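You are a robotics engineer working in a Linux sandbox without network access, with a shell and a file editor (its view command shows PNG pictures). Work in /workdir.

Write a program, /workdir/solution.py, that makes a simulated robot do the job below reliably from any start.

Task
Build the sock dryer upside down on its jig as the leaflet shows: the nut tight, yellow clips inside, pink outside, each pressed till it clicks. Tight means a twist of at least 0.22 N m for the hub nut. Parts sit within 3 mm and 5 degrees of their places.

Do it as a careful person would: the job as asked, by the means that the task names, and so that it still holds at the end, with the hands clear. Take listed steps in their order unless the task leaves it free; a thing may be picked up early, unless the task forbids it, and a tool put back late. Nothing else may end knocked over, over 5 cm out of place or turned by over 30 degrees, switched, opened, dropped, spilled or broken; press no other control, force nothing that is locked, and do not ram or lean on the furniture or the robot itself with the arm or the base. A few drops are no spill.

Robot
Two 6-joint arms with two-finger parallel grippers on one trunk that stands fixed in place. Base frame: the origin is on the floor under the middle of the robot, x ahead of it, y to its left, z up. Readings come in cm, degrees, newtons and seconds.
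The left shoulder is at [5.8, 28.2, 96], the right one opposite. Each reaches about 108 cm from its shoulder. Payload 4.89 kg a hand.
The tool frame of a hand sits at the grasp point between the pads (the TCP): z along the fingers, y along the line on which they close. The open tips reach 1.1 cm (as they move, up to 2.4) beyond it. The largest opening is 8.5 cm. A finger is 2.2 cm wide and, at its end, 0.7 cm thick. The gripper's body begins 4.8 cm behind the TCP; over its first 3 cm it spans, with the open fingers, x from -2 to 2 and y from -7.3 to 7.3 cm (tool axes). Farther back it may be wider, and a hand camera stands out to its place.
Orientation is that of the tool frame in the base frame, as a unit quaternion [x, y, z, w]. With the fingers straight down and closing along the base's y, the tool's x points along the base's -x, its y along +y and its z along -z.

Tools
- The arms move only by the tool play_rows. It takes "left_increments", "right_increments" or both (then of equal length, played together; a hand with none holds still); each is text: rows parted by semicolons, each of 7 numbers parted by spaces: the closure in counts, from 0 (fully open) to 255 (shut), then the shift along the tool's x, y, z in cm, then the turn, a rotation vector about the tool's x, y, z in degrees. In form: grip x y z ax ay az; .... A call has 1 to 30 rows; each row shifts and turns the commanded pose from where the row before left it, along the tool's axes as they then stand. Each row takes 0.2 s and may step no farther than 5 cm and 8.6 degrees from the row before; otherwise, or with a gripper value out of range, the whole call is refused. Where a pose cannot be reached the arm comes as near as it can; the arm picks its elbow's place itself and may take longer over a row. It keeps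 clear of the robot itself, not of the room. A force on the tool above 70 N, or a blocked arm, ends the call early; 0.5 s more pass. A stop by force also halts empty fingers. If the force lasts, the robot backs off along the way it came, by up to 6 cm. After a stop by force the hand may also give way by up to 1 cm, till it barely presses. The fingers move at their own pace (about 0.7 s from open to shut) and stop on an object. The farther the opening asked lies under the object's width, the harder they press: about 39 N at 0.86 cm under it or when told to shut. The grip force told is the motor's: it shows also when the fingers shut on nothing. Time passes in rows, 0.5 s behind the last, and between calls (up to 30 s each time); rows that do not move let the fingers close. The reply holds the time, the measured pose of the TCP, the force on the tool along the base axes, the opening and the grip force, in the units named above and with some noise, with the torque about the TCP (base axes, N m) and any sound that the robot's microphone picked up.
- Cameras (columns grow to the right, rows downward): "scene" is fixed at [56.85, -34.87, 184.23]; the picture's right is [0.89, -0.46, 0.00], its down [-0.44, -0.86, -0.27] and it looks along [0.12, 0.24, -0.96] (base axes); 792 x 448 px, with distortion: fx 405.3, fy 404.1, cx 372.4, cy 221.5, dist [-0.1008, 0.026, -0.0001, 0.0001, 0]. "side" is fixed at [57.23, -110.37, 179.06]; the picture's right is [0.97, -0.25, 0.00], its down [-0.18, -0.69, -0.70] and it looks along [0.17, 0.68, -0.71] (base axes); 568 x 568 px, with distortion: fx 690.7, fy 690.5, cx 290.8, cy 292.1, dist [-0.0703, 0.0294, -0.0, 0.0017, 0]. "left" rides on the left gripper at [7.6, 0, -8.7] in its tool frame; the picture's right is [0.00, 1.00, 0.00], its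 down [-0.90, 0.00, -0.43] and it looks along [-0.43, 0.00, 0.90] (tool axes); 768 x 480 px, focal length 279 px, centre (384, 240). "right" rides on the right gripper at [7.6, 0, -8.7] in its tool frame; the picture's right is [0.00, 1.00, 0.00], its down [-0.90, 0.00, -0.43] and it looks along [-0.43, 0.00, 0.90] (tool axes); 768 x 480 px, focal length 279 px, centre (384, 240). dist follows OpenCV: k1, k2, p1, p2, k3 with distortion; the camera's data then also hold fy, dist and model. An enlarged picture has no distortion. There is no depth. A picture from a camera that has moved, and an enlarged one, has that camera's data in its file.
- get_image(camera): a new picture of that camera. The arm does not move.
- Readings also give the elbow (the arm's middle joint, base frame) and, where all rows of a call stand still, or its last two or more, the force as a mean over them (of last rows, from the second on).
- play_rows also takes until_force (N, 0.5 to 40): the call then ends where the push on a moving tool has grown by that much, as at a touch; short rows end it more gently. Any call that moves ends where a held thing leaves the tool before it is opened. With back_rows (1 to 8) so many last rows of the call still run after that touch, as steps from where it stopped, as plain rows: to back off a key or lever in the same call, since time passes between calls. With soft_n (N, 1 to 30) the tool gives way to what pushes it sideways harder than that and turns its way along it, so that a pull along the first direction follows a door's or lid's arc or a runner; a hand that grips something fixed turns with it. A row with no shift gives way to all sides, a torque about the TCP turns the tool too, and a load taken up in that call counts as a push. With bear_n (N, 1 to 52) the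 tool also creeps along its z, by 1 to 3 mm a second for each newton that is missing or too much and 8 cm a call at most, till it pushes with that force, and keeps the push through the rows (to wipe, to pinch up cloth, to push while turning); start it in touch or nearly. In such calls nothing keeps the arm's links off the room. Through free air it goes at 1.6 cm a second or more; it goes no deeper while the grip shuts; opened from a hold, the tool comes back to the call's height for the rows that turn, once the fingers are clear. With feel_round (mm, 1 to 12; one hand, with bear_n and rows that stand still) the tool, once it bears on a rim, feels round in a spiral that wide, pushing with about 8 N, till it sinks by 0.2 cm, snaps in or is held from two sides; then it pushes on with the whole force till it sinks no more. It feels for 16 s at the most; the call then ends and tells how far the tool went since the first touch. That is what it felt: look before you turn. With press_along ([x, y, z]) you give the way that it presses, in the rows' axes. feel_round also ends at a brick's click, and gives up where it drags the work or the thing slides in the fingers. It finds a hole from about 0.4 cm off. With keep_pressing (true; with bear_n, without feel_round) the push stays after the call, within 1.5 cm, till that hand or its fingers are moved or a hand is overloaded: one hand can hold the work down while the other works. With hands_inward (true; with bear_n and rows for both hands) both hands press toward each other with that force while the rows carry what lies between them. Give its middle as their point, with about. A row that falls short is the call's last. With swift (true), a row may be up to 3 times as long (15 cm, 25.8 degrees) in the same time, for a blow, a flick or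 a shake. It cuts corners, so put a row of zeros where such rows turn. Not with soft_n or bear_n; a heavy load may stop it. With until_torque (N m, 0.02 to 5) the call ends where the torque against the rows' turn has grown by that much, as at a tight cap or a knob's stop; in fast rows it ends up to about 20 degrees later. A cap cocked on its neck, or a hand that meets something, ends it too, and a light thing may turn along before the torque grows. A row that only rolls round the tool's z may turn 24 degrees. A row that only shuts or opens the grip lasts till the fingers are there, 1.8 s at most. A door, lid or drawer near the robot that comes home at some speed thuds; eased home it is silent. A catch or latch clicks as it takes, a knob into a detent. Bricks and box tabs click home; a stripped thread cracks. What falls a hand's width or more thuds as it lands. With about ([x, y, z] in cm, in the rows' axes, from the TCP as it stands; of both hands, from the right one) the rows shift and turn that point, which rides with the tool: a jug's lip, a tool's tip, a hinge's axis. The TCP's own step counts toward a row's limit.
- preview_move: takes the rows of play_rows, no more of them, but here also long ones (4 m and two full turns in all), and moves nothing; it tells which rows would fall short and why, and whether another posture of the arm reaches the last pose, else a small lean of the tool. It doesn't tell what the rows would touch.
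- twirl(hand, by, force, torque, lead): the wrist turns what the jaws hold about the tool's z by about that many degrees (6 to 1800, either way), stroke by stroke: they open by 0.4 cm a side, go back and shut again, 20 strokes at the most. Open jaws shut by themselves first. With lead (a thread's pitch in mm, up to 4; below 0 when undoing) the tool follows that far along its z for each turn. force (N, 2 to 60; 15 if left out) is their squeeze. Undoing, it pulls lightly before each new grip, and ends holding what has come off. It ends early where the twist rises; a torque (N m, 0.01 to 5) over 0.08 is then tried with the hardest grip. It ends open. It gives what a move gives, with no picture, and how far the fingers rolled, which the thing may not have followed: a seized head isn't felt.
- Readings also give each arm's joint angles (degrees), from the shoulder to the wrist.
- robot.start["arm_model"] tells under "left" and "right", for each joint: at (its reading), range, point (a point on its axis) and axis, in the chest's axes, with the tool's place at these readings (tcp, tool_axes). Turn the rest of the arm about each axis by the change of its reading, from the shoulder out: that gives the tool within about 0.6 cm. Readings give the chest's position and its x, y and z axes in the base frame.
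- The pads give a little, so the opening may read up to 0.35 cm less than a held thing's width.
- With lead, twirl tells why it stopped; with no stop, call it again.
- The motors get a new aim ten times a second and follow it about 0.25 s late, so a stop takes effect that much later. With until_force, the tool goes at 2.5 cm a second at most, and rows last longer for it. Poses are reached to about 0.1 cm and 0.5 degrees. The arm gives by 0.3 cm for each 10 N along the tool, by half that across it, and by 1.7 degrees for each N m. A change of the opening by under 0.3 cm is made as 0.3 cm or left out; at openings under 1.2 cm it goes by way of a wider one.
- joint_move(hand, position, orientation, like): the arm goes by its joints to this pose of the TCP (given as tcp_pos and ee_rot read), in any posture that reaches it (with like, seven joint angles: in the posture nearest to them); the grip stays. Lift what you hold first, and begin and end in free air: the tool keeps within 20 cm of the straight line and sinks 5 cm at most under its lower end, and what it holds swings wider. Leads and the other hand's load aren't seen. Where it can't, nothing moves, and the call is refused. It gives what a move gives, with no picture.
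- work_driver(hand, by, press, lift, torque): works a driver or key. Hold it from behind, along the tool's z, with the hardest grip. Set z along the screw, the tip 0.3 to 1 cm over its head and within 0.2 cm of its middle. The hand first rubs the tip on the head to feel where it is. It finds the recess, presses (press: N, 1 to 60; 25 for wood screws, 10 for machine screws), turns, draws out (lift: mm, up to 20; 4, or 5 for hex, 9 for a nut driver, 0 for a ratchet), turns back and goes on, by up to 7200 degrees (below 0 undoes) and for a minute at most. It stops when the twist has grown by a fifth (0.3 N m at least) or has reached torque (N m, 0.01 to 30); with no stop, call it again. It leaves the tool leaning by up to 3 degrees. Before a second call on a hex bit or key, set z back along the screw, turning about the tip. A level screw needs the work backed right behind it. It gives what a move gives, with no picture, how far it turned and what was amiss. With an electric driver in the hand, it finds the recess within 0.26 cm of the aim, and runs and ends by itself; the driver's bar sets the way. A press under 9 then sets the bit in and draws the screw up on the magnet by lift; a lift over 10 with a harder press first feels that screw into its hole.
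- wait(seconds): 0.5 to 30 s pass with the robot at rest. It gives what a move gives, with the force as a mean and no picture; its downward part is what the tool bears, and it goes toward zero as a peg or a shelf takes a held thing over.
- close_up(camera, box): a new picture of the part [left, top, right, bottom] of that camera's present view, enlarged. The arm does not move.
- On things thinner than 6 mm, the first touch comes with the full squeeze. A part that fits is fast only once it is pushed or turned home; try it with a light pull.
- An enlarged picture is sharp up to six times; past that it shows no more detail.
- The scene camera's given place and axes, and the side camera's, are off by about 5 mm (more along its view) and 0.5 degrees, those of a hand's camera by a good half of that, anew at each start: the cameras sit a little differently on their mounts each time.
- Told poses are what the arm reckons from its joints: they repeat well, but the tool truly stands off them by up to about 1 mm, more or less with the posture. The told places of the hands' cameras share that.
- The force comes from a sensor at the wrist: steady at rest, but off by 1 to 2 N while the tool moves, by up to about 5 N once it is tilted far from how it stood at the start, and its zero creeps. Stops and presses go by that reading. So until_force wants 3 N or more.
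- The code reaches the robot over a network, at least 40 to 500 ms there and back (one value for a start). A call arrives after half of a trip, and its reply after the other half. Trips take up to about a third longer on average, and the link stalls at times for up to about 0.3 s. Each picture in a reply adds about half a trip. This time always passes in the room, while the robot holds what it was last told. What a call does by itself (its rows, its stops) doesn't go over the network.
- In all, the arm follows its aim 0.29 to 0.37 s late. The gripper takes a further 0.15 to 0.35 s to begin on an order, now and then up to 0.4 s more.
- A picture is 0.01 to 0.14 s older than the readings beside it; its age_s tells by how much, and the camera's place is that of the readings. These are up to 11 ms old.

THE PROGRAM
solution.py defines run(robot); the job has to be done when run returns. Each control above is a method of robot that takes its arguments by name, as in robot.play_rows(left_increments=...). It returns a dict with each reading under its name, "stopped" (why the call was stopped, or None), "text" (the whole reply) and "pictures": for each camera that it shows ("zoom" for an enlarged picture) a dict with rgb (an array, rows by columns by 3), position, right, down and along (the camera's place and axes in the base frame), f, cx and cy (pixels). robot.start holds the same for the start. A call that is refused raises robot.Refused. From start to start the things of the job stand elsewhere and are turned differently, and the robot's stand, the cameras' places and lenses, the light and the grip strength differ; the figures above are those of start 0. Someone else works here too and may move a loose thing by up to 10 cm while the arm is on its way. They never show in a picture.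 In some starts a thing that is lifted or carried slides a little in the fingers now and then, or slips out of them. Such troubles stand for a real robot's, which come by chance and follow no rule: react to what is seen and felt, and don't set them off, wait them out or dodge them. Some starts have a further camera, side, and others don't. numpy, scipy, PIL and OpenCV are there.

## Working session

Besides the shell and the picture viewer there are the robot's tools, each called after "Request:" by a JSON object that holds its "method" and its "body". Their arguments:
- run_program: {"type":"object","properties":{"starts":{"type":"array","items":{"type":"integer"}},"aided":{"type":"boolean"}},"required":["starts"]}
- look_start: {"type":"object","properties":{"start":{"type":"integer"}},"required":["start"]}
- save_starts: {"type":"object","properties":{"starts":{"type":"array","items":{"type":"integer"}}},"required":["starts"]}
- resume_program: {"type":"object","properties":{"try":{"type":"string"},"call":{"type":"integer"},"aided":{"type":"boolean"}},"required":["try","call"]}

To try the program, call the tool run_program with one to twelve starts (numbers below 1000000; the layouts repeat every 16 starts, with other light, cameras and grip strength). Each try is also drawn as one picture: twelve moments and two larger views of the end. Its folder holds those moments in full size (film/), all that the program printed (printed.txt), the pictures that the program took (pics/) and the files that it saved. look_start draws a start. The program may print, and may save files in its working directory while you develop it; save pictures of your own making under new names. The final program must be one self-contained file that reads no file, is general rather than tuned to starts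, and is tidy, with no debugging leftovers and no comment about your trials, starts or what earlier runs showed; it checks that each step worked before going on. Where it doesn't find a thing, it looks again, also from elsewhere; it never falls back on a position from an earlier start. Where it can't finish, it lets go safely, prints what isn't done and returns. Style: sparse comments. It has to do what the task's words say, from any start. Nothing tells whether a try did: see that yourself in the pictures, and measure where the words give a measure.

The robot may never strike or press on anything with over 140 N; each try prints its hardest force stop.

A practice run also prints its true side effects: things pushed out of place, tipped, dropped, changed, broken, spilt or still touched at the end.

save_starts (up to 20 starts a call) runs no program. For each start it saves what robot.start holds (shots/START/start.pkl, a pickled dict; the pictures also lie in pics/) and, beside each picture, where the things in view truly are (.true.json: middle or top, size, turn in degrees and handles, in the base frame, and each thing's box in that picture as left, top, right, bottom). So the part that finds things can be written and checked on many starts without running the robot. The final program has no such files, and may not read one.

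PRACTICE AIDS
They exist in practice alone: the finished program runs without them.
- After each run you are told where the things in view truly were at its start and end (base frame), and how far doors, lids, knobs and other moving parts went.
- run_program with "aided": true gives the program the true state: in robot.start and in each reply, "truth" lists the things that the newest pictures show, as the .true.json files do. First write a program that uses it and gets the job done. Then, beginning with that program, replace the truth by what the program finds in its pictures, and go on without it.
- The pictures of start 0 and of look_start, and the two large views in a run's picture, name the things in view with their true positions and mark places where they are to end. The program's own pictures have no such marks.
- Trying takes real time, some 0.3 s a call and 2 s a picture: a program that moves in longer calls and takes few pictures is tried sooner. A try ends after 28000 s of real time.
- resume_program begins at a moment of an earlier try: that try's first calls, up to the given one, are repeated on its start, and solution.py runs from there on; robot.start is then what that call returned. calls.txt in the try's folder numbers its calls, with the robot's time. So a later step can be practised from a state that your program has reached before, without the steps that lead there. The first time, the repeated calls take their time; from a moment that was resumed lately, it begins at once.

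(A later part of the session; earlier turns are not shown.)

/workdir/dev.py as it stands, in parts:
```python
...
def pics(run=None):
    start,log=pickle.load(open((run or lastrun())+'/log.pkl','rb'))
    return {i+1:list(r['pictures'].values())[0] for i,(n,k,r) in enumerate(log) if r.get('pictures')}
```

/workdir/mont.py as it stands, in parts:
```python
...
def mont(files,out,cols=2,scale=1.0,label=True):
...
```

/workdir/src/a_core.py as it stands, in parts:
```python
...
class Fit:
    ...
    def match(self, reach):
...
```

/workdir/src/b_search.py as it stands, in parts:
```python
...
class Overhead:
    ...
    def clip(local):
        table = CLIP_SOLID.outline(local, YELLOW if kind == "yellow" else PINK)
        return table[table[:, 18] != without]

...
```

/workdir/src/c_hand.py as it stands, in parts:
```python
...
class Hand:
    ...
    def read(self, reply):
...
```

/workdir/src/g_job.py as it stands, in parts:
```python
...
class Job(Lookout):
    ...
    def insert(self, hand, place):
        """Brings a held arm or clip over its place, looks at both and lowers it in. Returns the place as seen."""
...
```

```bash
cd /workdir; cat src/g_job.py
```

```text
# ---------------------------------------------------------------- the job

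NUT_TORQUE, NUT_PITCH = 0.38, 0.2
PRESS_LIMIT = 52.0
OFF_SLOT, OFF_RIB = 1.15, 0.25
MEETING = "meeting"


class Job(Lookout):
    def __init__(self, robot):
        super().__init__(robot)
        self.tight = False
        self.swings, self.straight_with = [], 0
        self.pinches, self.doubts = [], []

    # ---- picking up and putting down

    def choose(self, parts, goals):
        options = []
        for part in parts:
            for hand in self.hands:
                cost, grip, goal = best_grip(self.room(part), hand.side, part, goals[hand.side])
                options.append((cost + 1.5 * hand.is_at_rest(), part, hand, grip, goal))
        return min(options, key=lambda option: option[0])

    def goals(self, hand, part, spokes):
        if part.kind == "arm" and lean_of(part.pose) > 45:
            return [(place, MEETING) for place in self.meetings(part, hand.sign)]
        return [(seat, spoke) for spoke in spokes for seat in self.seats(part.kind, hand.jig, spoke)]

    def plan(self, parts, spokes):
        """The part, hand, grip and goal for the plainest move into place, or else to a stand on the way there."""
        part, kind = parts[0], parts[0].kind
        goals = {hand.side: self.goals(hand, part, spokes) for hand in self.hands}
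        cost, *choice = self.choose(parts, goals)
        for in_holes in (kind in SOCKET_AT, False):
            if cost == np.inf:
                places = self.free_holes(part) if in_holes else self.free_table(part, part.resting())
                goals = dict.fromkeys(goals, stepping_stones(self.room(part), part, places, goals))
                cost, *choice = self.choose(parts, goals)
        dbg("plan", kind, cost, choice[1].side, choice[2] is not None and (choice[2][:3, 3], choice[2][:3, 0], choice[2][:3, 2], choice[3][0][:3, 3], choice[3][1]))
        if cost == np.inf:
            raise Trouble(f"no grip for the {NAME[kind]}")
        return choice

    def next_move(self, kind, spokes):
        """Plans for a part that has fallen, if it can be had, or else for the others."""
        if not self.loose(kind):
            self.find_again(kind)
        others = [part for part in self.loose(kind) if not part.fallen]
        for part in self.loose(kind):
            if part.fallen:
                try:
                    return self.plan([part], spokes)
                except Trouble:
                    if kind != "nut" and self.lift_out(part):
                        raise Trouble(f"the {NAME[kind]} lay in a tight spot and must be laid down anew")
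                    if not others:
                        raise
        if kind not in SOCKET_AT:
            others = [min(others, key=lambda part: (part.middle()[1] > 0, part.middle()[0]))]
            self.locate(others[0])
        return self.plan(others, spokes)

    def hover(self, hand, part, grip):
        hand.opening = OPENING[part.kind]
        self.go(hand, raised(part.pose @ grip, HOVER[part.kind]))

    def reach_down(self, hand, T, kind):
        hand.move(raised(T, HOVER[kind] - 0.5))
        hand.move(T, until_force=5)
        if distance(hand.pose, T) > 0.35:
            raise Trouble(f"the fingers met something by the {NAME[kind]}")

    def pinch(self, hand, kind):
        hand.set_opening(SHUT)
        if not -0.4 < hand.width - HELD_WIDTH[kind] < 0.9:
            raise Trouble(f"the fingers missed the {NAME[kind]}")

    def take(self, hand, part):
        """Shuts the fingers, which draws the part to their middle."""
        self.pinch(hand, part.kind)
        hand.part, hand.held = part, inv(hand.pose) @ part.pose
        x, _, z = apply(inv(part.pose), hand.contact()[:3, 3])
        hand.held[1, 3] -= apply(hand.held, (x, 0, 0.6) if part.kind == "arm" else (0, 0, z))[1]

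    def pick(self, hand, part, grip):
        self.hover(hand, part, grip)
        self.measure(hand, part, (0.8,) + FINE)
        self.reach_down(hand, part.pose @ grip, part.kind)
        self.measure(hand, part)
        self.take(hand, part)
        if not hand.rise(1.5, step=0.75):
            raise Trouble(f"the {NAME[part.kind]} didn't come up")
        if part.kind not in SOCKET_AT:
            self.check_held(hand)

    def lift_out(self, part):
        """Takes a part up by any new pinch that fits. Returns whether there was one."""
        room, first = self.room(part), self.nearest_hand(part.middle())
        for T, opening in tight_pinches(part):
            if any(distance(T, other) < 0.6 and np.linalg.norm(turn_between(T, other)) < 11 for other in self.pinches):
                continue
            for hand in (first, self.other(first)):
                if reaches(hand.side, T) and reaches(hand.side, raised(T, 8.5), 0.3) \
                        and room.clearance(hand.side, T, hand_balls(opening)) > 0.1:
                    dbg("lift_out", hand.side, opening, (inv(part.pose) @ T)[:3])
                    self.pinches.append(T)
                    hand.opening = opening
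                    self.go(hand, raised(T, 4))
                    hand.move(raised(T, 2), settle=1)
                    hand.move(T, until_force=5)
                    hand.set_opening(SHUT)
                    hand.part, hand.held = part, inv(hand.pose) @ part.pose
                    hand.rise(8.5, step=1.5)
                    return True
        return False

    def check_held(self, hand):
        point = apply(hand.pose @ hand.held, (3, 0, 0.6) if hand.part.kind == "arm" else (0, 0, 2))
        has_slid = self.measure_held(hand, [hand.look(point, 12)])
        if hand.part.kind == "nut" and (has_slid or lean_of(hand.part.pose) > 4):
            raise Trouble("the nut sits askew in the fingers")

    def let_go(self, hand, kind):
        hand.part = None
        hand.set_opening(OPENING[kind])
        hand.rise(HOVER[kind], step=1.5, settle=1)

    def offset(self, hand, place):
        """How far the held part is from a place, along the base axes."""
        if hand.is_empty():
            raise Trouble(f"the {NAME[hand.part.kind]} slipped out")
        return (hand.pose @ hand.held)[:3, 3] - place[:3, 3]

    def spare_place(self, hand):
        """A free place on the table for what the hand holds, or None."""
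        part = hand.part
        part.pose = hand.pose @ hand.held
        upright = part.kind in SOCKET_AT and lean_of(part.pose) < 45
        level = Part(part.kind, pose(turn=Rotation.align_vectors([UP], [-hand.pose[:3, 2]])[0].as_matrix()) @ part.pose)
        resting = np.eye(4) if upright else level.resting()
        lowest = apply(resting @ inv(hand.held), fingertips(part.kind))[:, 2].min()
        places = self.free_table(part, raised(resting, max(0.0, 0.15 - lowest)))
        cost, goal = best_goal(self.room(part), hand.side, part, inv(hand.held), [(place, None) for place in places])
        return goal[0] if cost < np.inf else None

    def put_down(self, hand, place):
        part = hand.part
        self.go(hand, raised(place, 2) @ inv(hand.held))
        hand.move(raised(place, -0.2) @ inv(hand.held), until_force=4)
        part.pose, part.fallen = place, lean_of(place) > 45
        self.let_go(hand, part.kind)

    def lower_into(self, hand, seat, rim):
        """Lowers the held part past a rim that high over its seat, stirring it where it catches. Returns whether it went in."""
        for height in (rim + 0.5, rim + 0.25):
            hand.move(raised(seat, height) @ inv(hand.held), settle=1)
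        dbg("off", self.offset(hand, seat))
        hand.free_force, hand.heard = hand.force, ""
        hand.move(raised(seat, -0.3) @ inv(hand.held), step=0.2, until_force=6)
        dbg("off", self.offset(hand, seat))
        for radius in (0.07, 0.13, 0.2, 0.3):
            if self.offset(hand, seat)[2] < 0.3:
                break
            height = self.offset(hand, seat)[2]
            middle = raised(seat, height) @ inv(hand.held)
            if height < rim - 0.08:
                middle[:2, 3] = hand.pose[:2, 3] + hand.push()[:2] / STIFFNESS[:2]
            hand.play([shifted(middle, radius * heading(angle)) for angle in range(0, 390, 30)] + [middle] * 2,
                      bear_n=4, press_along=(-hand.pose[2, :3]).round(3).tolist())
            dbg("stir", radius, self.offset(hand, seat))
        return self.offset(hand, seat)[2] < 0.45

    def insert(self, hand, place):
        """Brings a held arm or clip over its place, looks at both and lowers it in. Returns the place as seen."""
        kind = hand.part.kind
        for _ in range(3):
            seat = self.aim_arm(hand, place) if kind == "arm" else self.aim_clip(hand, place)
            if self.lower_into(hand, seat, HUB_TOP - RIB_TOP if kind == "arm" else PEG_LENGTH):
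                return seat
            hand.rise(1)
        raise Trouble(f"the {NAME[kind]} doesn't go into its place")

    # ---- arms

    def add_arm(self):
        part, hand, grip, (place, spoke) = self.next_move("arm", [spoke for spoke in SPOKES if spoke not in self.built("arm")])
        self.pick(hand, part, grip)
        if spoke is None:
            return self.put_down(hand, place)
        if spoke == MEETING:
            return self.hand_over(hand, place)
        part.pose = seat = self.insert(hand, place)
        part.fallen = False
        self.let_go(hand, "arm")
        self.measure(hand, part, (0.8,) + FINE)
        dbg("seated", (inv(seat) @ part.pose)[:3, 3], turn_between(seat, part.pose))
        if distance(part.pose, seat) > 0.3:
            raise self.lose(part)
        part.pose, part.spoke = self.jig @ inv(hand.jig) @ part.pose, spoke

    def aim_arm(self, hand, place):
        self.go(hand, raised(place, 2.6) @ inv(hand.held))
        views = [hand.look(), hand.look(apply(place, (0.5, 0, 1.5)), 8)]
        self.measure_held(hand, views)
        return self.measure_jig(hand, views) @ inv(hand.jig) @ place

    def hand_over(self, giver, place):
        """Passes an arm to the other hand, which lays it down a quarter turn nearer to upright."""
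        part, taker = giver.part, self.other(giver)
        self.go(giver, place @ inv(giver.held))
        self.check_held(giver)
        giver.move(place @ inv(giver.held), settle=1)
        part.pose = taker.jig @ inv(giver.jig) @ giver.pose @ giver.held
        spot = 9.7 if inv(giver.held)[0, 3] < ARM_MIDDLE else 4.0
        frame = pose(apply(part.pose, (spot, 0, 0.6)), self.jig[:3, :3] @ rot((-45 * taker.sign, 0, 0)))
        grip = frame @ pinch(0, -0.4, "arm", 0, 0)
        taker.opening = OPENING["arm"] + 0.6
        self.travel(taker, grip @ flat(0, 0, -9))
        taker.move(grip @ flat(0, 0, -2.5))
        taker.move(grip, until_force=5)
        try:
            self.take(taker, part)
        except Trouble:
            taker.set_opening(OPENING["arm"])
            taker.move(grip @ flat(0, 0, -9))
            raise
        giver.part = None
        giver.set_opening(OPENING["arm"])
        giver.move(giver.pose @ flat(0, 0, -9), step=1.5)
        self.park(giver)
        self.check_held(taker)
        place = self.spare_place(taker)
        if place is None:
            raise Trouble("no free place for the arm")
        self.put_down(taker, place)

    # ---- the nut

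    def add_nut(self):
        part, hand, grip, (place, spoke) = self.next_move("nut", [0])
        self.pick(hand, part, grip)
        if spoke is None:
            return self.put_down(hand, place)
        self.go(hand, raised(place, 2.8) @ inv(hand.held))
        self.check_held(hand)
        for height in (1.9, 1.6):
            hand.move(raised(place, height) @ inv(hand.held), settle=1)
        hand.move(raised(place, 0.6) @ inv(hand.held), step=0.2, until_force=4)
        dbg("off", self.offset(hand, place))
        part.pose, hand.part = shifted(place, self.offset(hand, place)), None
        self.twirl(hand, 400)
        part.spoke, part.fallen = 0, False
        self.let_go(hand, "nut")

    def twirl(self, hand, by):
        """Runs the nut down. Returns whether the twist rose."""
        hand.read(self.robot.twirl(hand=hand.side, by=by, lead=10 * NUT_PITCH, force=15, torque=0.08))
        hand.opening = OPENING["nut"]
        return "rose" in hand.text

    def turn_nut(self):
        part = self.built("nut")[0]
        hand = min(self.hands, key=lambda hand: distance(hand.pose, part.pose))
        seat = self.seats("nut", hand.jig, 0)[0]
        grip = min((grip for cost, grip in GRIPS["nut"] if cost == 0), key=lambda grip: abs(posture(hand.side, seat @ grip)[1] + 40))
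        hand.opening = OPENING["nut"]
        self.go(hand, raised(seat @ grip, HOVER["nut"]))
        place, fit = fit_pose([hand.look(apply(seat, (0, 0, 1)), 10)], NUT_EDGES, raised(seat, part.pose[2, 3] - seat[2, 3]),
                              (0.06, 0.06, 1, 1, 1, 0.05), (0.8,) + FINE)
        dbg("nut", fit.x, fit.share(), place[:3, 3] - seat[:3, 3], truth_of(self.robot, "nut", place))
        if fit.share() < 0.35:
            raise self.lose(part)
        part.pose, height = place, max(0.0, place[2, 3] - seat[2, 3])
        self.reach_down(hand, raised(seat @ grip, height), "nut")
        if height > 0.12 and not self.twirl(hand, 720):
            part.pose = raised(seat, max(0.0, height - 2 * NUT_PITCH))
        else:
            hand.move(seat @ grip, until_force=5)
            self.tighten(hand)
            part.pose = seat
        self.let_go(hand, "nut")

    def tighten(self, hand):
        """Turns on slowly with the hardest grip till the wrist feels the twist."""
        hand.wait()
        rest, peak, turned = hand.torque[2], 0.0, 0.0
        self.pinch(hand, "nut")
        while peak < NUT_TORQUE and posture(hand.side, hand.pose)[1] < ROLL_LIMIT - 20 and turned < 200:
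            step = 8 if turned > 10 and peak < 0.08 else 3
            hand.play([hand.pose @ flat(0, 0, 0, step)])
            peak, turned = max(peak, hand.torque[2] - rest), turned + step
        dbg("tight", peak)
        self.tight = peak > 0.32

    # ---- clips

    def add_clip(self, kind):
        spoke = max((spoke for spoke in SPOKES if spoke not in self.built(kind)),
                    key=lambda spoke: self.seats(kind, self.jig, spoke)[0][0, 3])
        part, hand, grip, (place, spoke) = self.next_move(kind, [spoke])
        self.pick(hand, part, grip)
        if lean_of(place) > 45:
            return self.put_down(hand, place)
        part.pose = self.insert(hand, place)
        part.fallen = False
        clicked = spoke is not None and self.press(hand)
        self.let_go(hand, kind)
        if clicked:
            part.spoke = spoke
        else:
            self.measure(hand, part)
        if spoke is not None and not clicked:
            part.spoke = spoke
            self.doubts.append(f"a {NAME[kind]} stands in its socket, but no click was heard")

    def aim_clip(self, hand, place):
        """Looks from a height at which nothing hides the clip's peg."""
        room = self.room(hand.part)
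        for height in (2, 3.5, 5, 6.5):
            over = raised(place, height)
            sight = np.linspace(over[:3, 3], (over @ inv(hand.held) @ hand.mount())[:3, 3], 30)
            if room.gap(np.column_stack([sight, np.zeros(30)])) > 0.5:
                break
        self.go(hand, over @ inv(hand.held))
        views = [hand.look(), hand.look(apply(over, (0, 0, 2.5)), 12)]
        self.measure_held(hand, [self.hide_parts(view, {hand.part.kind}, but=hand.part) for view in views][1:])
        return self.measure_hole(hand, [self.hide_parts(view, SOCKET_AT) for view in views], place)

    def press(self, hand):
        """Presses straight down, harder step by step, with a new grip if need be. Returns whether the clip clicked."""
        start = hand.pose
        for _ in range(3):
            while "snap" not in hand.heard and hand.push()[2] < PRESS_LIMIT and start[2, 3] - hand.pose[2, 3] < 0.8:
                side = 0.7 * hand.push()[:2] / STIFFNESS[:2]
                if not hand.play([shifted(hand.pose, (*side, -0.6 if hand.push()[2] < 10 else -0.3))] * 2):
                    break
            dbg("pressed", hand.push(), start[2, 3] - hand.pose[2, 3], hand.heard)
            hand.ease()
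            if "snap" in hand.heard:
                return True
            hand.set_opening(OPENING[hand.part.kind])
            hand.move(start, settle=1)
            self.pinch(hand, hand.part.kind)
        return False

    # ---- lining up

    def straighten(self):
        """Checks the dryer, and swings back the arm that the nut or a hand has dragged farthest out of line."""
        swings = self.measure_dryer()
        misses = {spoke: apply(inv(self.jig @ flat(0, 0, 0, spoke)) @ arm.pose, (SOCKET_AT["pink"], 0, 0))[1]
                  for spoke, arm in self.built("arm").items()}
        dbg("misses", np.array([misses[s] for s in SPOKES]))
        spoke = max(SPOKES, key=lambda spoke: max(abs(swings[spoke]) / OFF_SLOT, abs(misses[spoke]) / OFF_RIB))
        if abs(swings[spoke]) > OFF_SLOT or abs(misses[spoke]) > OFF_RIB:
            if len(self.swings) < 16:
                turn = -(swings[spoke] + np.degrees(misses[spoke] / SOCKET_AT["pink"])) / 2
                shortfalls = [wanted for other, wanted in self.swings + [(spoke, turn)] if other == spoke][1:]
                self.swings.append((spoke, turn))
                return self.swing(spoke, turn + np.clip(0.25 * np.sign(turn) + 0.7 * sum(shortfalls), -1.5, 1.5))
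            if self.built("pink"):
                self.doubts.append(f"an arm is {abs(swings[spoke]):.1f} degrees out of line")
        self.swings, self.straight_with = [], self.built_count()

    def swing(self, spoke, turn):
        """Turns an arm about its pin, by its outer part or by its pink clip."""
        arm = self.built("arm")[spoke]
        handle = self.built("pink").get(spoke, arm)
        room = self.room(handle)
        options = [(cost + awkwardness(room, hand.side, handle.pose @ grip, handle.kind) + 1.5 * hand.is_at_rest(), hand, grip)
                   for hand in self.hands for cost, grip in GRIPS[handle.kind]
                   if firm(handle.kind, grip) and (inv(arm.pose) @ handle.pose @ grip)[0, 3] > 8]
        cost, hand, grip = min(options, key=lambda option: option[0])
        if cost == np.inf:
            raise Trouble("no grip to line up an arm")
        self.hover(hand, handle, grip)
        place = hand.jig @ inv(self.jig) @ handle.pose
        self.reach_down(hand, place @ grip, handle.kind)
        self.pinch(hand, handle.kind)
        motion = arm.pose @ flat(0, 0, 0, turn) @ inv(arm.pose)
        hand.move(motion @ place @ grip, step=0.1, settle=2, until_force=12)
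        for part in [arm] + [self.built(kind)[spoke] for kind in SOCKET_AT if spoke in self.built(kind)]:
            part.pose = motion @ part.pose
        self.let_go(hand, handle.kind)

    # ---- the whole job

    def free(self, hand):
        """Sets down what the hand holds, however it sits in the fingers, and draws the hand clear."""
        hand.wait()
        part = hand.part
        if part and not hand.is_empty():
            place = self.spare_place(hand)
            if place is not None:
                self.go(hand, raised(place, 4) @ inv(hand.held))
            hand.rise(TABLE - 1.5 - apply(hand.pose @ hand.held, part.corners(0))[:, 2].min(), until_force=4)
        if part:
            part.pose, hand.part = hand.pose @ hand.held, None
            self.lose(part)
        if hand.opening == SHUT:
            hand.set_opening(max(hand.width + 1, 2.4))
        if hand.pose[2, 3] < TABLE + 9:
            hand.rise(4, step=1.5)

    def recover(self):
        """Frees the hands, and brings the list of loose parts up to date."""
        dropped = [hand.part.kind for hand in self.hands if hand.part]
        for hand in self.hands:
            self.free(hand)
        checkpoint(self)
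        for kind in dropped:
            self.find_again(kind)
        self.list_parts(self.scene())
        for kind in list(self.last_seen):
            if len(self.of_kind(kind)) < COUNT[kind]:
                self.find_again(kind)
        self.last_seen.clear()

    def built_count(self):
        return sum(part.spoke is not None for part in self.parts)

    def steps_left(self):
        steps = [(self.jig is not None and self.hands[1].jig is not None and self.blocks, "finding the jig", self.find_fixtures),
                 (len(self.built("arm")) == 6, "the arms", self.add_arm),
                 (self.built("nut"), "the hub nut", self.add_nut),
                 (self.tight, "tightening the nut", self.turn_nut),
                 (self.straight_with or self.built("yellow"), "lining up the arms", self.straighten),
                 (len(self.built("yellow")) == 6, "the yellow clips", lambda: self.add_clip("yellow")),
                 (len(self.built("pink")) == 6, "the pink clips", lambda: self.add_clip("pink")),
                 (self.straight_with == sum(COUNT.values()), "the last check", self.straighten)]
        return [(name, step) for done, name, step in steps if not done]

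    def build(self):
        troubles = 0
        for _ in range(110):
            if not self.steps_left() or troubles > 7:
                break
            try:
                if troubles and self.blocks:
                    self.recover()
                self.steps_left()[0][1]()
                troubles = 0
                checkpoint(self)
            except (Trouble, self.robot.Refused) as trouble:
                print(f"Trouble: {trouble}.")
                dbg("TROUBLE", trouble)
                troubles += 1

    def finish(self):
        for hand in self.hands:
            try:
                self.free(hand)
                self.park(hand)
            except (Trouble, self.robot.Refused) as trouble:
                print(f"Trouble: {trouble}.")
        missing = [name for name, _ in self.steps_left()] + self.doubts
        print("Not done: " + "; ".join(missing) + "." if missing else "The dryer is built.")
```

```bash
cd /workdir; cat rl.sh; ./rl.sh runs/028_start7 210 | tail -n 150; cat runs/028_start7/printed.txt
```

```text
#!/bin/bash
# recovery digest of a run
grep -n -v "^   #\|^       \[\|^off\|^checkpoint\|^base\|^jig\|^slid\|^collars" $1/log.txt | sed -e 's/(array(\[\[.*//' -e 's/array//g' -e 's/  */ /g' -e 's/T:est-true/T/' | cut -c1-${2:-150} | uniq -f1
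163:plan yellow 16.269 left (([-2.525, 0.242, 5.107]), ([ 0.662, -0.159, 0.733]), ([ 0.721, -0.134, -0.68 ]), ([80.052, 27.089, 74.6 ]), None)
166:measure yellow [-0.018 0.165 0.001 -0. -0.001 -0.397] 0.855 76 T [-0.08 0.25 0.08] yaw 18.3 tilt 65.8/70
170:measure yellow [-0.002 -0.139 -0.002 -0.001 0. 0.166] 0.651 83 T [-0.08 0.11 0.08] yaw 19.5 tilt 65.8/70
176:held yellow [-0.097 0.055 0.022 -0.135 -1.872 -0.055] 0.26 50 T [ 0.03 -0.06 0.12] yaw 8.8 tilt 1.8/5
178:SLID
186:stir 0.07 [-0.016 -0.001 0.366]
188:stir 0.13 [ 0.022 -0.037 0.351]
190:stir 0.2 [-0.029 -0.06 0.338]
192:stir 0.3 [ 0.073 -0.055 0.279]
196:measure yellow [0. 0. 0. 0. 0. 0.] 0.0 99 T [2.28 4.48 3.22] yaw -2.1 tilt 0.0/97
197:TROUBLE the yellow clip isn't where it was
205:spots yellow [79.984 26.98 74. ] [([77.701, 22.577, 75.5 ])]
212:inspect yellow [77.701 22.577 75.5 ] 
215:settled [0. 0. 0.] T [-0.03 0.09 0.11] yaw 80.2 tilt 97.1/97
216:plan yellow inf left False
217:lift_out left 2.75 [[ 0.102 -0.561 0.821 -1.621]
218: [ 0.069 0.828 0.557 -1.099]
219: [-0.992 -0. 0.123 3.157]]
225:TROUBLE the yellow clip lay in a tight spot and must be laid down anew
235:spots yellow [74.799 22.039 74. ] [([74.177, 22.39 , 75.5 ])]
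242:inspect yellow [74.177 22.39 75.5 ] 
245:settled [-0.012 0.021 -0.066] T [-0. 0.12 -0.01] yaw 0.0 tilt 97.3/97
248:plan yellow 8.325 left (([-2.256, -0. , 4.964]), ([ 0.569, -0. , 0.822]), ([ 0.822, 0. , -0.569]), ([80.052, 27.089, 74.6 ]), None)
251:measure yellow [ 0.002 -0.145 0.013 -0. -0.002 -0.313] 0.894 85 T [-0. -0.03 0. ] yaw -0.3 tilt 97.3/97
255:measure yellow [ 0.028 0.389 0.015 -0.001 0. 0.133] 0.791 86 T [0.03 0.36 0.02] yaw -0.1 tilt 97.3/97
261:held yellow [ 0.073 0.022 -0.029 -0.045 1.695 0.011] 0.643 28 T [-0.1 -0.12 0.34] yaw -0.4 tilt 1.8/0
263:SLID
273:measure yellow [-0.033 0.047 -0.003 0.386 -0.038 0.236] 0.78 82 T [-0.09 -0.07 0.01] yaw 0.2 tilt 0.4/0
275:plan yellow 2.343 left (([0. , 0. , 5.8]), ([-0.985, 0. , -0.174]), ([ 0.174, 0. , -0.985]), ([78.217, -8.053, 75.995]), -90)
278:measure yellow [ 0.062 0.118 -0.007 0.136 -0.438 0.041] 1.0 75 T [-0.03 0.05 0.01] yaw 0.2 tilt 0.7/0
282:measure yellow [ 0.004 0.013 0.006 0.325 -0.265 0.015] 1.0 74 T [-0.02 0.06 0.01] yaw 0.2 tilt 1.1/0
286:DROP yellow [ 0.072 -3.275 0. ] 86.958
289:TROUBLE dropped
296:spots yellow [78.965 0.96 74. ] [([83.215, -5.796, 75.5 ])]
304:inspect yellow [83.215 -5.796 75.5 ] 
307:settled [0. 0. 0.] T [ 0.03 -0.12 0.02] yaw -0.5 tilt 94.2/94
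310:plan yellow 10.485 right (([-0. , 2.347, 4.905]), ([-0. , 0.5 , -0.866]), ([ 0. , -0.866, -0.5 ]), ([80.052, 27.089, 74.6 ]), None)
313:measure yellow [ 0.016 -0.1 0. -0. 0. 0.33 ] 0.722 133 T [ 0.04 -0.22 0.02] yaw -0.2 tilt 94.2/94
317:measure yellow [ 0.016 -0.031 0.002 -0.001 -0. -0.099] 0.714 133 T [ 0.06 -0.25 0.02] yaw -0.3 tilt 94.2/94
323:held yellow [ 0.123 -0.033 -0.102 0.303 0.075 0.033] 0.598 107 T [ 0.1 -0.24 -0.02] yaw -11.2 tilt 0.7/1
332:stir 0.07 [0.005 0.062 1.123]
334:stir 0.13 [ 0.046 -0.103 0.295]
338:measure yellow [-0.044 -0.028 0. -0.127 -0.227 -1.679] 0.364 110 T [ 0.04 -0.09 -0.03] yaw -12.9 tilt 0.2/0
339:TROUBLE the yellow clip isn't where it was
345:plan yellow 3.848 left (([0. , 0. , 5.8]), ([-0.985, 0. , -0.174]), ([ 0.174, 0. , -0.985]), ([78.217, -8.053, 75.995]), -90)
348:measure yellow [-0.034 -0.02 -0.007 0.148 -1.482 0.949] 0.842 76 T [ 0.12 -0.03 -0.01] yaw -10.3 tilt 1.5/0
352:measure yellow [-0.018 0.077 -0.003 0.405 0.135 0.478] 0.88 75 T [ 0.1 0.05 -0.01] yaw -9.9 tilt 1.5/0
356:DROP yellow [-3.571 10.282 0. ] 87.376
359:TROUBLE dropped
366:spots yellow [75.317 14.414 74. ] [([71.053, 19.67 , 75.5 ])]
373:inspect yellow [71.053 19.67 75.5 ] 
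376:settled [-0.017 -0.005 -0.175] T [-0.08 0.06 -0.01] yaw 0.2 tilt 90.0/91
379:plan yellow 8.167 left (([-0. , 2.347, 4.905]), ([-0. , -0.5 , 0.866]), ([ 0. , -0.866, -0.5 ]), ([80.052, 27.089, 74.6 ]), None)
382:measure yellow [ 0.001 -0.089 0.005 -0.007 0.003 0.227] 0.764 110 T [-0.08 -0.02 -0. ] yaw 0.4 tilt 90.0/91
386:measure yellow [-0.048 -0.11 -0.004 0.001 0. 0.065] 0.46 100 T [-0.13 -0.13 -0.01] yaw 0.5 tilt 90.0/91
392:held yellow [-0.044 0.049 0.049 -0.116 -1.02 -0.076] 0.596 57 T [-0.06 0.01 -0.17] yaw 0.7 tilt 0.9/0
394:SLID
402:stir 0.07 [ 0.058 -0.066 1.122]
404:stir 0.13 [ 0.021 -0.011 1.105]
406:stir 0.2 [-0.017 -0.055 0.134]
410:measure yellow [ 0.001 0.053 -0. 0.331 0.302 -1.29 ] 0.77 100 T [-0.08 -0.07 0.02] yaw 0.7 tilt 0.5/0
412:plan yellow 2.343 left (([0. , 0. , 5.8]), ([-0.985, 0. , -0.174]), ([ 0.174, 0. , -0.985]), ([78.217, -8.053, 75.995]), -90)
416:measure yellow [ 0.009 0.065 0.001 0.267 0.223 -0.708] 1.0 75 T [-0.07 -0. 0.02] yaw -0.0 tilt 0.8/0
420:measure yellow [ 0.004 -0.016 0.014 0.174 0.064 -0.334] 1.0 76 T [-0.07 -0.02 0.03] yaw -0.3 tilt 1.0/0
425:DROP yellow [2.027 6.733 0. ] 87.461
428:TROUBLE dropped
435:spots yellow [80.883 11.001 74. ] [([81.464, 8.427, 75.5 ])]
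442:inspect yellow [81.464 8.427 75.5 ] 
445:settled [0. 0. 0.] T [-0.03 0.02 -0.06] yaw -1.7 tilt 0.8/1
448:plan yellow 4.633 left (([0. , 0. , 5.8]), ([-0.985, 0. , -0.174]), ([ 0.174, 0. , -0.985]), ([78.217, -8.053, 75.995]), -90)
451:measure yellow [-0.161 -0.01 0.001 0.65 -0.005 0.345] 1.0 74 T [-0.05 0.08 0. ] yaw 0.1 tilt 0.7/0
455:measure yellow [ 0.017 -0.028 0.015 -0.114 -0.031 -0.012] 1.0 75 T [-0.04 0.05 0.02] yaw 0.0 tilt 0.5/0
462:held yellow [ 0.009 0.048 0.05 0.139 2.13 -0.043] 0.929 28 T [-0.03 -0.05 0.02] yaw 0.4 tilt 2.1/0
472:pressed [-2.9 -1.7 19.3] 0.16 heard: snap
477:plan yellow 2.391 left (([0. , 0. , 5.8]), ([-0.985, 0. , -0.174]), ([ 0.174, 0. , -0.985]), ([70.334, 5.681, 75.996]), 150)
480:measure yellow [-0.163 -0.008 -0.003 0.786 0.009 0.074] 1.0 75 T [-0.06 0.05 -0. ] yaw -0.2 tilt 0.8/0
484:measure yellow [ 0.002 0.001 0.01 0.232 -0.075 -0.021] 1.0 75 T [-0.05 0.05 0.01] yaw -0.2 tilt 1.0/0
488:DROP yellow [ 7.794 -0.948 0. ] 89.563
491:TROUBLE dropped
498:spots yellow [86.435 3.294 74. ] [([84.29 , -3.159, 75.5 ])]
506:inspect yellow [84.29 -3.159 75.5 ] 
509:settled [0. 0. 0.] T [ 0.02 -0.09 0.11] yaw 0.6 tilt 88.8/90
512:plan yellow 11.274 left (([-0. , 2.347, 6.705]), ([-0. , 0.5 , -0.866]), ([ 0. , -0.866, -0.5 ]), ([85.652, 27.06 , 74.6 ]), None)
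516:measure yellow [-0.102 0.048 0.003 0.001 -0. -0.183] 0.767 133 T [-0.08 -0.04 0.11] yaw 0.4 tilt 88.8/90
520:measure yellow [-0.011 -0.011 0.001 0.001 0.001 -0.052] 0.699 133 T [-0.1 -0.05 0.12] yaw 0.3 tilt 88.8/90
522:TROUBLE the fingers missed the yellow clip
531:plan yellow 11.299 left (([-0. , 2.347, 6.705]), ([-0. , 0.5 , -0.866]), ([ 0. , -0.866, -0.5 ]), ([85.652, 27.06 , 74.6 ]), None)
535:measure yellow [ 0.026 -0.211 -0. 0. 0. 3.134] 0.293 133 T [-0.47 -0.86 -0.08] yaw 82.5 tilt 88.8/97
536:TROUBLE the yellow clip isn't where it was
545:spots yellow [83.804 -2.152 74. ] [([85.461, -1.201, 75.5 ])]
552:inspect yellow [85.461 -1.201 75.5 ] 
555:settled [0. 0. 0.] T [ 0.09 -0.15 0.11] yaw -5.1 tilt 97.3/97
556:plan yellow 11.479 right (([2.475, 0. , 6.003]), ([ 0.134, 0. , -0.991]), ([-0.991, -0. , -0.134]), ([ 64.324, -16.407, 75.217]), None)
559:measure yellow [-0.058 -0.038 0.003 -0. 0. 0.2 ] 0.735 162 T [ 0.03 -0.19 0.11] yaw -4.9 tilt 97.3/97
563:measure yellow [-0.005 -0.012 0.001 0.003 0.003 -0.031] 0.765 162 T [ 0.02 -0.2 0.11] yaw -4.9 tilt 97.3/97
571:plan yellow 13.065 right (([ 2.525, -0.242, 5.107]), ([-0.662, 0.159, 0.733]), ([-0.721, 0.134, -0.68 ]), ([80.052, 27.089, 74.6 ]), None)
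574:measure yellow [ 0.137 0.003 0.022 -0.001 0. -0.211] 0.925 80 T [ 0.23 -0.01 0.01] yaw -0.3 tilt 97.3/97
578:measure yellow [ 0.268 -0.021 -0.016 -0. 0.004 0.362] 0.782 87 T [ 0.5 -0.03 -0.01] yaw 0.1 tilt 97.3/97
585:held yellow [ 0.052 0.038 0.001 -0.091 -0.5 -0.059] 0.288 52 T [ 0.25 -0.27 0.46] yaw 3.5 tilt 0.5/4
587:SLID
595:stir 0.07 [0.002 0.042 0.631]
597:stir 0.13 [-0.024 -0.003 0.624]
599:stir 0.2 [ 0.069 -0.06 0.61 ]
601:stir 0.3 [ 0.129 -0.202 0.524]
606:held yellow [ 0.066 0. 0.007 -0.334 -1.663 0.107] 0.585 53 T [ 0.16 -0.26 -0.41] yaw 8.7 tilt 1.7/4
615:stir 0.07 [-0.038 -0.015 0.562]
617:stir 0.13 [ 0.006 -0.042 0.556]
619:stir 0.2 [ 0.082 -0.121 0.535]
621:stir 0.3 [ 0.153 -0.205 0.506]
626:held yellow [ 0.045 -0.02 0.006 -0.251 -0.263 0.135] 0.373 51 T [ 0.07 -0.35 -0.55] yaw 10.9 tilt 0.4/7
628:SLID
636:stir 0.07 [0.191 0.154 0.27 ]
640:measure yellow [0. 0. 0. 0. 0. 0.] 0.0 96 T [-1.18 4.57 2.78] yaw 11.8 tilt 0.0/105
641:TROUBLE the yellow clip isn't where it was
649:spots yellow [80.02 26.973 74. ] [([81.023, 22.477, 75.5 ])]
656:inspect yellow [81.023 22.477 75.5 ] 
659:settled [0. 0. 0.] T [-0.07 0.06 0.07] yaw 10.4 tilt 105.1/105
660:plan yellow 5.563 left (([-1.986, 0. , 3.778]), ([ 0.127, 0. , -0.992]), ([0.992, 0. , 0.127]), ([71.392, 22.081, 75.216]), None)
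663:measure yellow [-0.001 -0.044 0.004 -0.001 -0.004 -0.072] 0.739 134 T [-0.07 0.01 0.07] yaw 10.4 tilt 105.1/105
667:measure yellow [ 0.004 0.01 0.003 -0.001 -0.003 -0.019] 0.687 131 T [-0.07 0.02 0.07] yaw 10.3 tilt 105.1/105
675:plan yellow 11.099 left (([-2.482, -0.28 , 3.726]), ([0.555, 0.139, 0.82 ]), ([ 0.806, 0.155, -0.571]), ([80.052, 27.089, 74.6 ]), None)
678:measure yellow [ 0.106 -0.031 0.013 -0.001 -0.002 -0.031] 0.907 86 T [-0.03 0.04 -0. ] yaw -0.1 tilt 97.3/97
682:measure yellow [ 0.062 -0.01 0.04 0.001 0.001 -0.041] 0.906 85 T [0.03 0.03 0.04] yaw -0.2 tilt 97.3/97
688:held yellow [ 0.052 0.07 -0.011 -0.015 0.323 -0.135] 0.262 65 T [-0. -0.08 0.08] yaw -13.3 tilt 0.3/1
690:SLID
698:stir 0.07 [-0.002 -0.058 0.377]
700:stir 0.13 [-0.017 -0.125 0.365]
702:stir 0.2 [-0.042 -0.261 -0.076]
706:measure yellow [ 0.091 -0.04 -0.002 -0.615 -0.791 3.924] 0.768 95 T [ 0.03 -0.07 0.02] yaw -8.2 tilt 1.0/0
708:plan yellow 1.56 left (([0. , 0. , 5.8]), ([-0.985, 0. , -0.174]), ([ 0.174, 0. , -0.985]), ([70.334, 5.681, 75.996]), 150)
711:measure yellow [-0.007 0.099 -0.002 -0.152 0.082 1.02 ] 0.857 77 T [0.02 0.03 0.02] yaw -7.1 tilt 1.0/0
715:measure yellow [-0.025 -0.021 -0.001 0.023 -0.448 1.316] 0.811 74 T [-0.01 0.01 0.01] yaw -5.8 tilt 1.4/0
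721:held yellow [ 0.009 0.059 -0.025 0.166 -0.235 -0.085] 1.0 27 T [ 0.01 0.08 -0.04] yaw 0.1 tilt 0.2/0
732:pressed [-3.1 2.7 27.5] 0.12 heard: snap
737:plan yellow inf left False
738:TROUBLE no grip for the yellow clip
744:plan yellow inf left False
745:TROUBLE no grip for the yellow clip
750:plan yellow inf left False
751:TROUBLE no grip for the yellow clip
756:plan yellow inf left False
757:TROUBLE no grip for the yellow clip
762:plan yellow inf left False
763:TROUBLE no grip for the yellow clip
768:plan yellow inf left False
769:TROUBLE no grip for the yellow clip
774:plan yellow inf left False
775:TROUBLE no grip for the yellow clip
780:plan yellow inf left False
781:TROUBLE no grip for the yellow clip
Trouble: dropped.
Trouble: dropped.
Trouble: the fingers missed the yellow clip.
Trouble: the fingers missed the yellow clip.
Trouble: the fingers missed the yellow clip.
Trouble: the yellow clip isn't where it was.
Trouble: the yellow clip lay in a tight spot and must be laid down anew.
Trouble: dropped.
Trouble: the yellow clip isn't where it was.
Trouble: dropped.
Trouble: dropped.
Trouble: dropped.
Trouble: the fingers missed the yellow clip.
Trouble: the yellow clip isn't where it was.
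Trouble: the yellow clip isn't where it was.
Trouble: no grip for the yellow clip.
Trouble: no grip for the yellow clip.
Trouble: no grip for the yellow clip.
Trouble: no grip for the yellow clip.
Trouble: no grip for the yellow clip.
Trouble: no grip for the yellow clip.
Trouble: no grip for the yellow clip.
Trouble: no grip for the yellow clip.
Not done: the yellow clips; the pink clips; the last check.
```

```bash
cd /workdir; cat dev.py mont.py rp.py; sed -n 196,216p runs/028_start7/log.txt | cut -c1-220; ls runs/028_start7 | head -30; ls runs/028_start7/pics | head -5
```

```text
import pickle,sys,glob
import numpy as np,cv2
def load(*names):
    g={}
    for n in names: exec(compile(open(f'/workdir/src/{n}.py').read(),n,'exec'),g)
    return g
def draw(fit,k=None,x=None,zoom=1,crop=None):
    from types import SimpleNamespace
    ims={};o=0
    for (view,edges,place),(pts,found,normal) in zip(fit.items,fit.matches):
        if id(view) not in ims: ims[id(view)]=cv2.resize(np.ascontiguousarray(view.rgb[...,::-1].astype('u1')),None,fx=zoom,fy=zoom,interpolation=cv2.INTER_CUBIC)
        im=ims[id(view)];T=place(fit.x);uv=view.pixels(pts@T[:3,:3].T+T[:3,3])
        for i,p in enumerate(uv):
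            c=(0,255,0) if fit.good[o+i] else (0,0,255)
            cv2.circle(im,tuple(np.round(((p+.5)*zoom-.5)*16).astype(int)),16,c,-1,cv2.LINE_AA,4)
        o+=len(uv)
    return list(ims.values())
np.set_printoptions(suppress=True,linewidth=160)
def shapefit(G,mk,model,names,x,spread,fixed=(),its=4,reach=(.15,.08)):
    Fit,find_edges,apply=G['Fit'],G['find_edges'],G['apply']
    x0=np.array(x,float);x=x0.copy();spread=np.array(spread,float);names=dict(names)
    for it in range(its):
        E0=model(**names);items=mk(E0);rc=reach[min(it,len(reach)-1)]
        rows=[find_edges(v,p(x),E0,rc) for v,_,p in items]
        def err(x,E): return np.concatenate([np.sum((v.pixels(apply(p(x),E[r[0],:3]))-r[1])*r[2],1) for (v,_,p),r in zip(items,rows)])
        sc=np.concatenate([v.focal[0]/apply(p(x),E0[r[0],:3])[:,2] for (v,_,p),r in zip(items,rows)])
        for k in range(4):
            E=model(**names);e0=err(x,E)
            J=[(err(x+1e-3*u,E)-e0)/1e-3 for u in np.eye(len(x))]+[(err(x,model(**{**names,n:names[n]+1e-5}))-e0)/1e-5 for n in names]
            lim=np.maximum(.6,sc*rc*.6**(k+1))
            J=np.array(J).T;w=np.concatenate([r[3]>5 for r in rows])/(1+(e0/lim)**2)**2/np.maximum(lim,1)**2*4
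            pr=np.r_[spread**-2,[1e10 if n in fixed else 1 for n in names]]
            d=-np.linalg.solve(J.T@(J*w[:,None])+np.diag(pr),J.T@(w*e0)+np.r_[(x-x0)/spread**2,np.zeros(len(names))]);x=x+d[:len(x)]
            for n,dd in zip(names,d[len(x):]):names[n]+=dd
    f=Fit(mk(model(**names)),x,spread,(.06,))
    return x,{k:round(float(v),3) for k,v in names.items()},f
def lastrun(): return sorted(glob.glob('/workdir/runs/*'))[-1]
def pics(run=None):
    start,log=pickle.load(open((run or lastrun())+'/log.pkl','rb'))
    return {i+1:list(r['pictures'].values())[0] for i,(n,k,r) in enumerate(log) if r.get('pictures')}
import sys,cv2,numpy as np
def mont(files,out,cols=2,scale=1.0,label=True):
    ims=[cv2.imread(f) if isinstance(f,str) else f for f in files]
    ims=[cv2.resize(i,None,fx=scale,fy=scale,interpolation=cv2.INTER_AREA if scale<1 else cv2.INTER_CUBIC) for i in ims]
    h=max(i.shape[0] for i in ims); w=max(i.shape[1] for i in ims)
    rows=(len(ims)+cols-1)//cols
    M=np.zeros((rows*h,cols*w,3),np.uint8)
    for k,i in enumerate(ims):
        r,c=divmod(k,cols); M[r*h:r*h+i.shape[0],c*w:c*w+i.shape[1]]=i
        if label: cv2.putText(M,files[k][-32:] if isinstance(files[k],str) else str(k),(c*w+3,r*h+14),0,0.45,(0,255,255),1)
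    cv2.imwrite(out,M)
if __name__=='__main__':
    mont(sys.argv[4:],sys.argv[1],int(sys.argv[2]),float(sys.argv[3]))
"""replay(run, patch): runs a try's own solution.py on its logged replies"""
import pickle, os, sys
class Done(BaseException): pass
class Replay:
    class Refused(Exception): pass
    def __init__(s, run, upto=None):
        s.start, s.log = pickle.load(open(run + '/log.pkl', 'rb')); s.n = 0; s.upto = upto or len(s.log)
    def __getattr__(s, name):
        def g(**k):
            if s.n >= s.upto: raise Done()
            n, kk, r = s.log[s.n]; s.n += 1
            assert n == name, (s.n, n, name)
            if 'truth' in r: s.truth = r['truth']
            return r
        return g
def replay(run, patch=None, upto=None):
    run = os.path.abspath(run); here = os.getcwd(); os.makedirs('/tmp/rp', exist_ok=True); os.chdir('/tmp/rp')
    G = {}; exec(compile(open(run + '/solution.py').read(), 'sol', 'exec'), G)
    G['checkpoint'] = lambda job: None
    robot = Replay(run, upto)
    if patch: patch(G, robot)
    try: G['main'](robot)
    except Done: pass
    os.chdir(here)
    return G
measure yellow [0. 0. 0. 0. 0. 0.] 0.0 99 T:est-true [2.28 4.48 3.22] yaw -2.1 tilt 0.0/97
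TROUBLE the yellow clip isn't where it was
   #132 wait r t 932.9 [40.07, -38.11, 103.98] F [-0.9, 0.1, -0.1] M [-0.04, -0.15, 0.02] w 2.41 0.0 {'seconds': 0.5} 
   #133 wait r t 934.2 [40.07, -38.11, 103.98] F [-0.8, 0.0, -0.2] M [-0.03, -0.13, 0.02] w 2.41 0.1 {'seconds': 0.5} 
checkpoint 133
   #134 play_ l t 940.4 [40.08, 37.89, 104.23] F [-0.7, -2.5, -0.9] M [0.37, -0.11, -0.02] w 2.77 0.1  
   #135 get_image scene
   #136 play_ l t 946.5 [83.41, 26.47, 88.93] F [-0.7, -1.5, -1.2] M [0.2, -0.1, -0.01] w 2.77 0.1  
   #137 get_image left
spots yellow [79.984 26.98  74.   ] [array([77.701, 22.577, 75.5  ])]
   #138 play_ l t 951.4 [77.89, 21.58, 90.53] F [-0.4, -1.5, -0.7] M [0.22, -0.05, 0.0] w 2.77 0.1  
   #139 close_up left
   #140 play_ l t 955.9 [76.78, 22.72, 90.5] F [-0.5, -1.3, -1.8] M [0.19, -0.08, -0.03] w 2.77 0.0  
   #141 close_up left
   #142 play_ l t 960.4 [78.42, 23.32, 90.42] F [-1.2, -1.1, -0.9] M [0.16, -0.18, 0.0] w 2.77 0.0  
   #143 close_up left
inspect yellow [77.701 22.577 75.5  ] (array([[-0.565,  0.824,  0.044, 77.522],
       [ 0.077,  0.105, -0.991, 25.962],
       [-0.821, -0.557, -0.123, 75.324]]), 0.5491990846681922, 437, 'T:est-true [-0.03  0.09  0.11] yaw 80.2 tilt 97.1/97')
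settled [0. 0. 0.] T:est-true [-0.03  0.09  0.11] yaw 80.2 tilt 97.1/97
plan yellow inf left False
calls.txt
film
film.png
log.pkl
log.txt
pics
printed.txt
solution.py
state_109.pkl
state_133.pkl
state_14.pkl
state_154.pkl
state_180.pkl
state_193.pkl
state_224.pkl
state_239.pkl
state_268.pkl
state_283.pkl
state_313.pkl
state_326.pkl
state_348.pkl
state_35.pkl
state_356.pkl
state_378.pkl
state_420.pkl
state_441.pkl
state_460.pkl
state_480.pkl
state_482.pkl
state_486.pkl
298_scene.json
298_scene.png
300_zoom.json
300_zoom.png
303_zoom.json
```

```bash
cd /workdir; cat > /tmp/a.py <<'E'
import sys; sys.path.insert(0,'/workdir')
from dev import *; from mont import mont
P=pics('runs/028_start7')
import re
L=open('runs/028_start7/log.txt').read().split('\n')
sets=[]
for i,l in enumerate(L):
    if l.startswith('inspect'):
        ns=[int(re.match(r'\s+#(\d+)',x).group(1)) for x in L[i-6:i] if 'close_up' in x]
        sets.append(ns); print(i,ns,L[i+2][L[i+2].find(']])'):][:150])
ims=[]
for ns in sets[:1]+sets[2:3]+sets[-2:]:
    for n in ns: ims.append(np.ascontiguousarray(P[n]['rgb'][...,::-1])[60:420,184:584])
print(P[sets[0][0]]['rgb'].shape)
mont(ims,'/tmp/m.png',3,1.0)
E
python3 /tmp/a.py
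```

```text
29 [18, 20, 22] ]]), 0.6574712643678161, 435, 'T:est-true [-0.06  0.02  0.12] yaw -19.5 tilt 96.8/97')
105 [69, 71, 73] ]]), 0.6066838046272494, 389, 'T:est-true [ 0.11 -0.11  0.1 ] yaw 7.5 tilt 65.8/67')
211 [139, 141, 143] ]]), 0.5491990846681922, 437, 'T:est-true [-0.03  0.09  0.11] yaw 80.2 tilt 97.1/97')
241 [158, 160, 162] ]]), 0.7262180974477959, 431, 'T:est-true [0.   0.1  0.11] yaw -5.4 tilt 96.3/97')
303 [198, 200, 202] ]]), 0.565410199556541, 451, 'T:est-true [ 0.03 -0.12  0.02] yaw -0.5 tilt 94.2/94')
372 [243, 245, 247] ]]), 0.6749435665914221, 443, 'T:est-true [-0.06  0.07  0.12] yaw 0.2 tilt 90.8/91')
441 [287, 289, 291] ]]), 0.7471698113207547, 265, 'T:est-true [-0.03  0.02 -0.06] yaw -1.7 tilt 0.8/1')
505 [331, 333, 335] ]]), 0.555, 400, 'T:est-true [ 0.02 -0.09  0.11] yaw 0.6 tilt 88.8/90')
551 [363, 365, 367] ]]), 0.6096385542168675, 415, 'T:est-true [ 0.09 -0.15  0.11] yaw -5.1 tilt 97.3/97')
655 [426, 428, 430] ]]), 0.6674528301886793, 424, 'T:est-true [-0.07  0.06  0.07] yaw 10.4 tilt 105.1/105')
(480, 768, 3)
```

View /tmp/m.png

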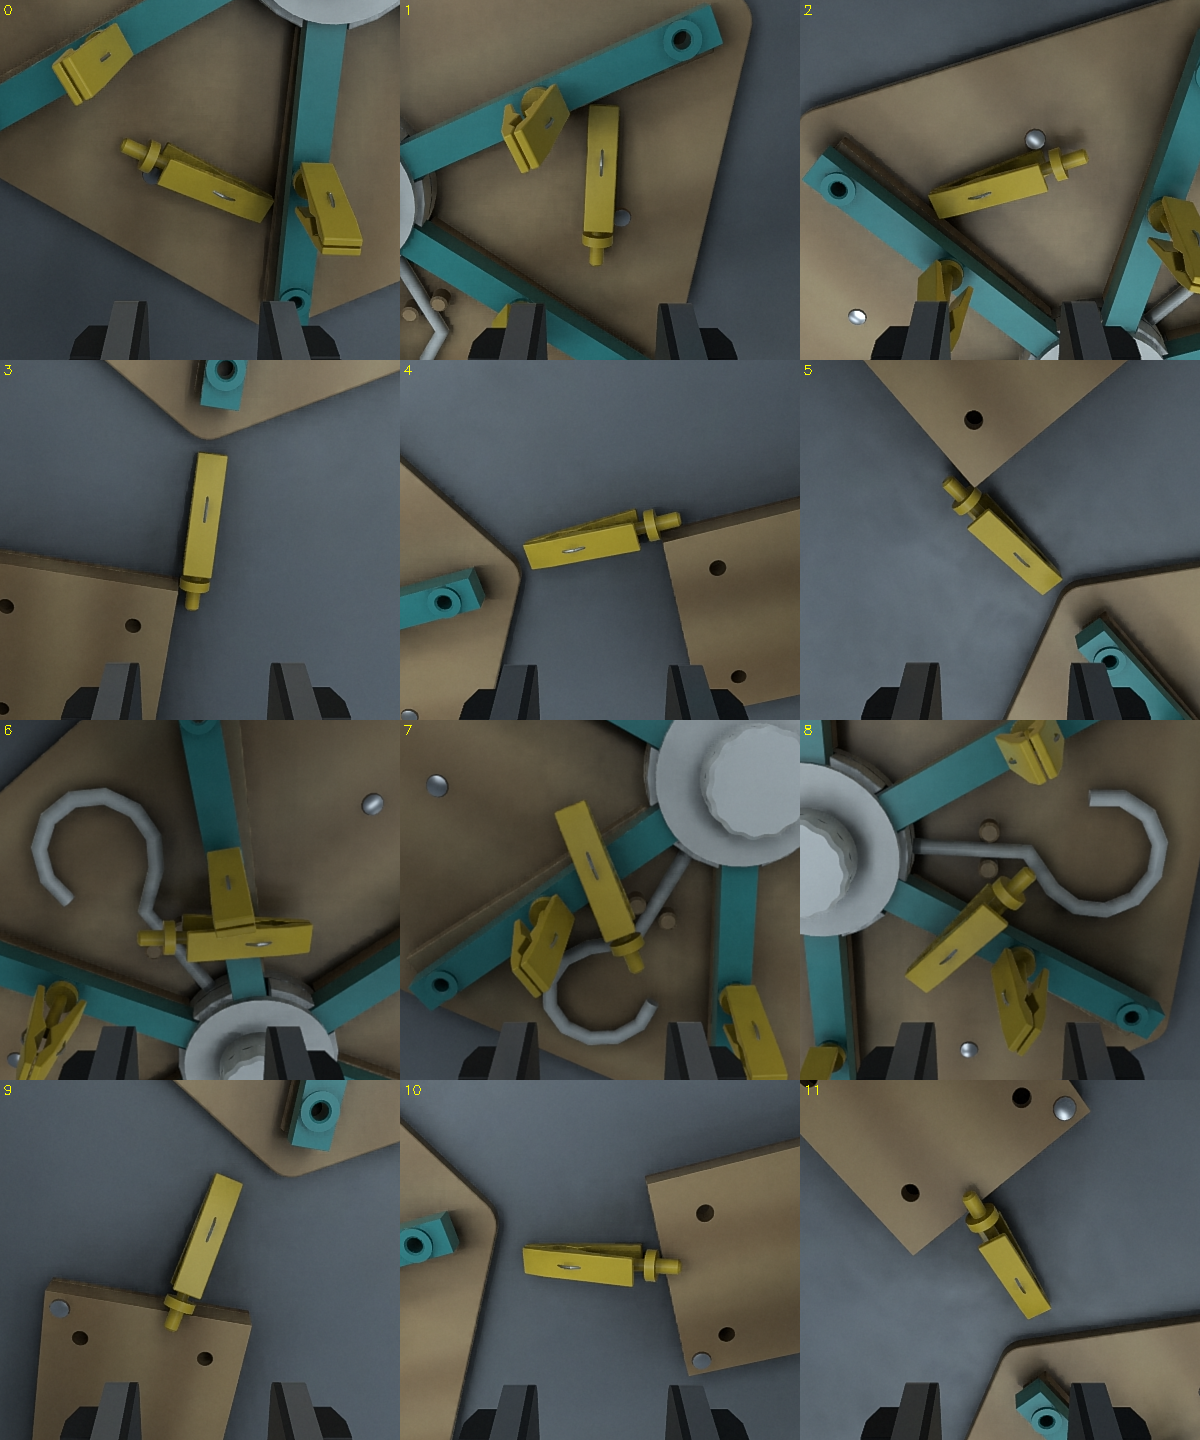

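```bash
cd /workdir; cat > /tmp/a.py <<'E'
import sys; sys.path.insert(0,'/workdir')
from dev import *; from mont import mont
P=pics('runs/028_start7')
ims=[]
for n in (243,245,247,198,200,202):
    im=P[n]['rgb']; 
    r,g,b=np.moveaxis(im.astype(float),-1,0)
    m=(np.minimum(2*g-r-b,2*(r-b))/((r+g+b)/3+10)>0.4)
    from scipy import ndimage
    lab,c=ndimage.label(m); 
    best=min((k for k in range(1,c+1) if (lab==k).sum()>500),key=lambda k:np.hypot(*(np.argwhere(lab==k).mean(0)-(240,384))))
    y,x=np.argwhere(lab==best).mean(0).astype(int)
    cr=np.ascontiguousarray(im[y-100:y+100,x-100:x+100,::-1])
    ims.append(np.clip(cr.astype(float)*1.5,0,255).astype('u1'))
mont(ims,'/tmp/m.png',3,2.3)
E
python3 /tmp/a.py
```

```text
(no output)
```

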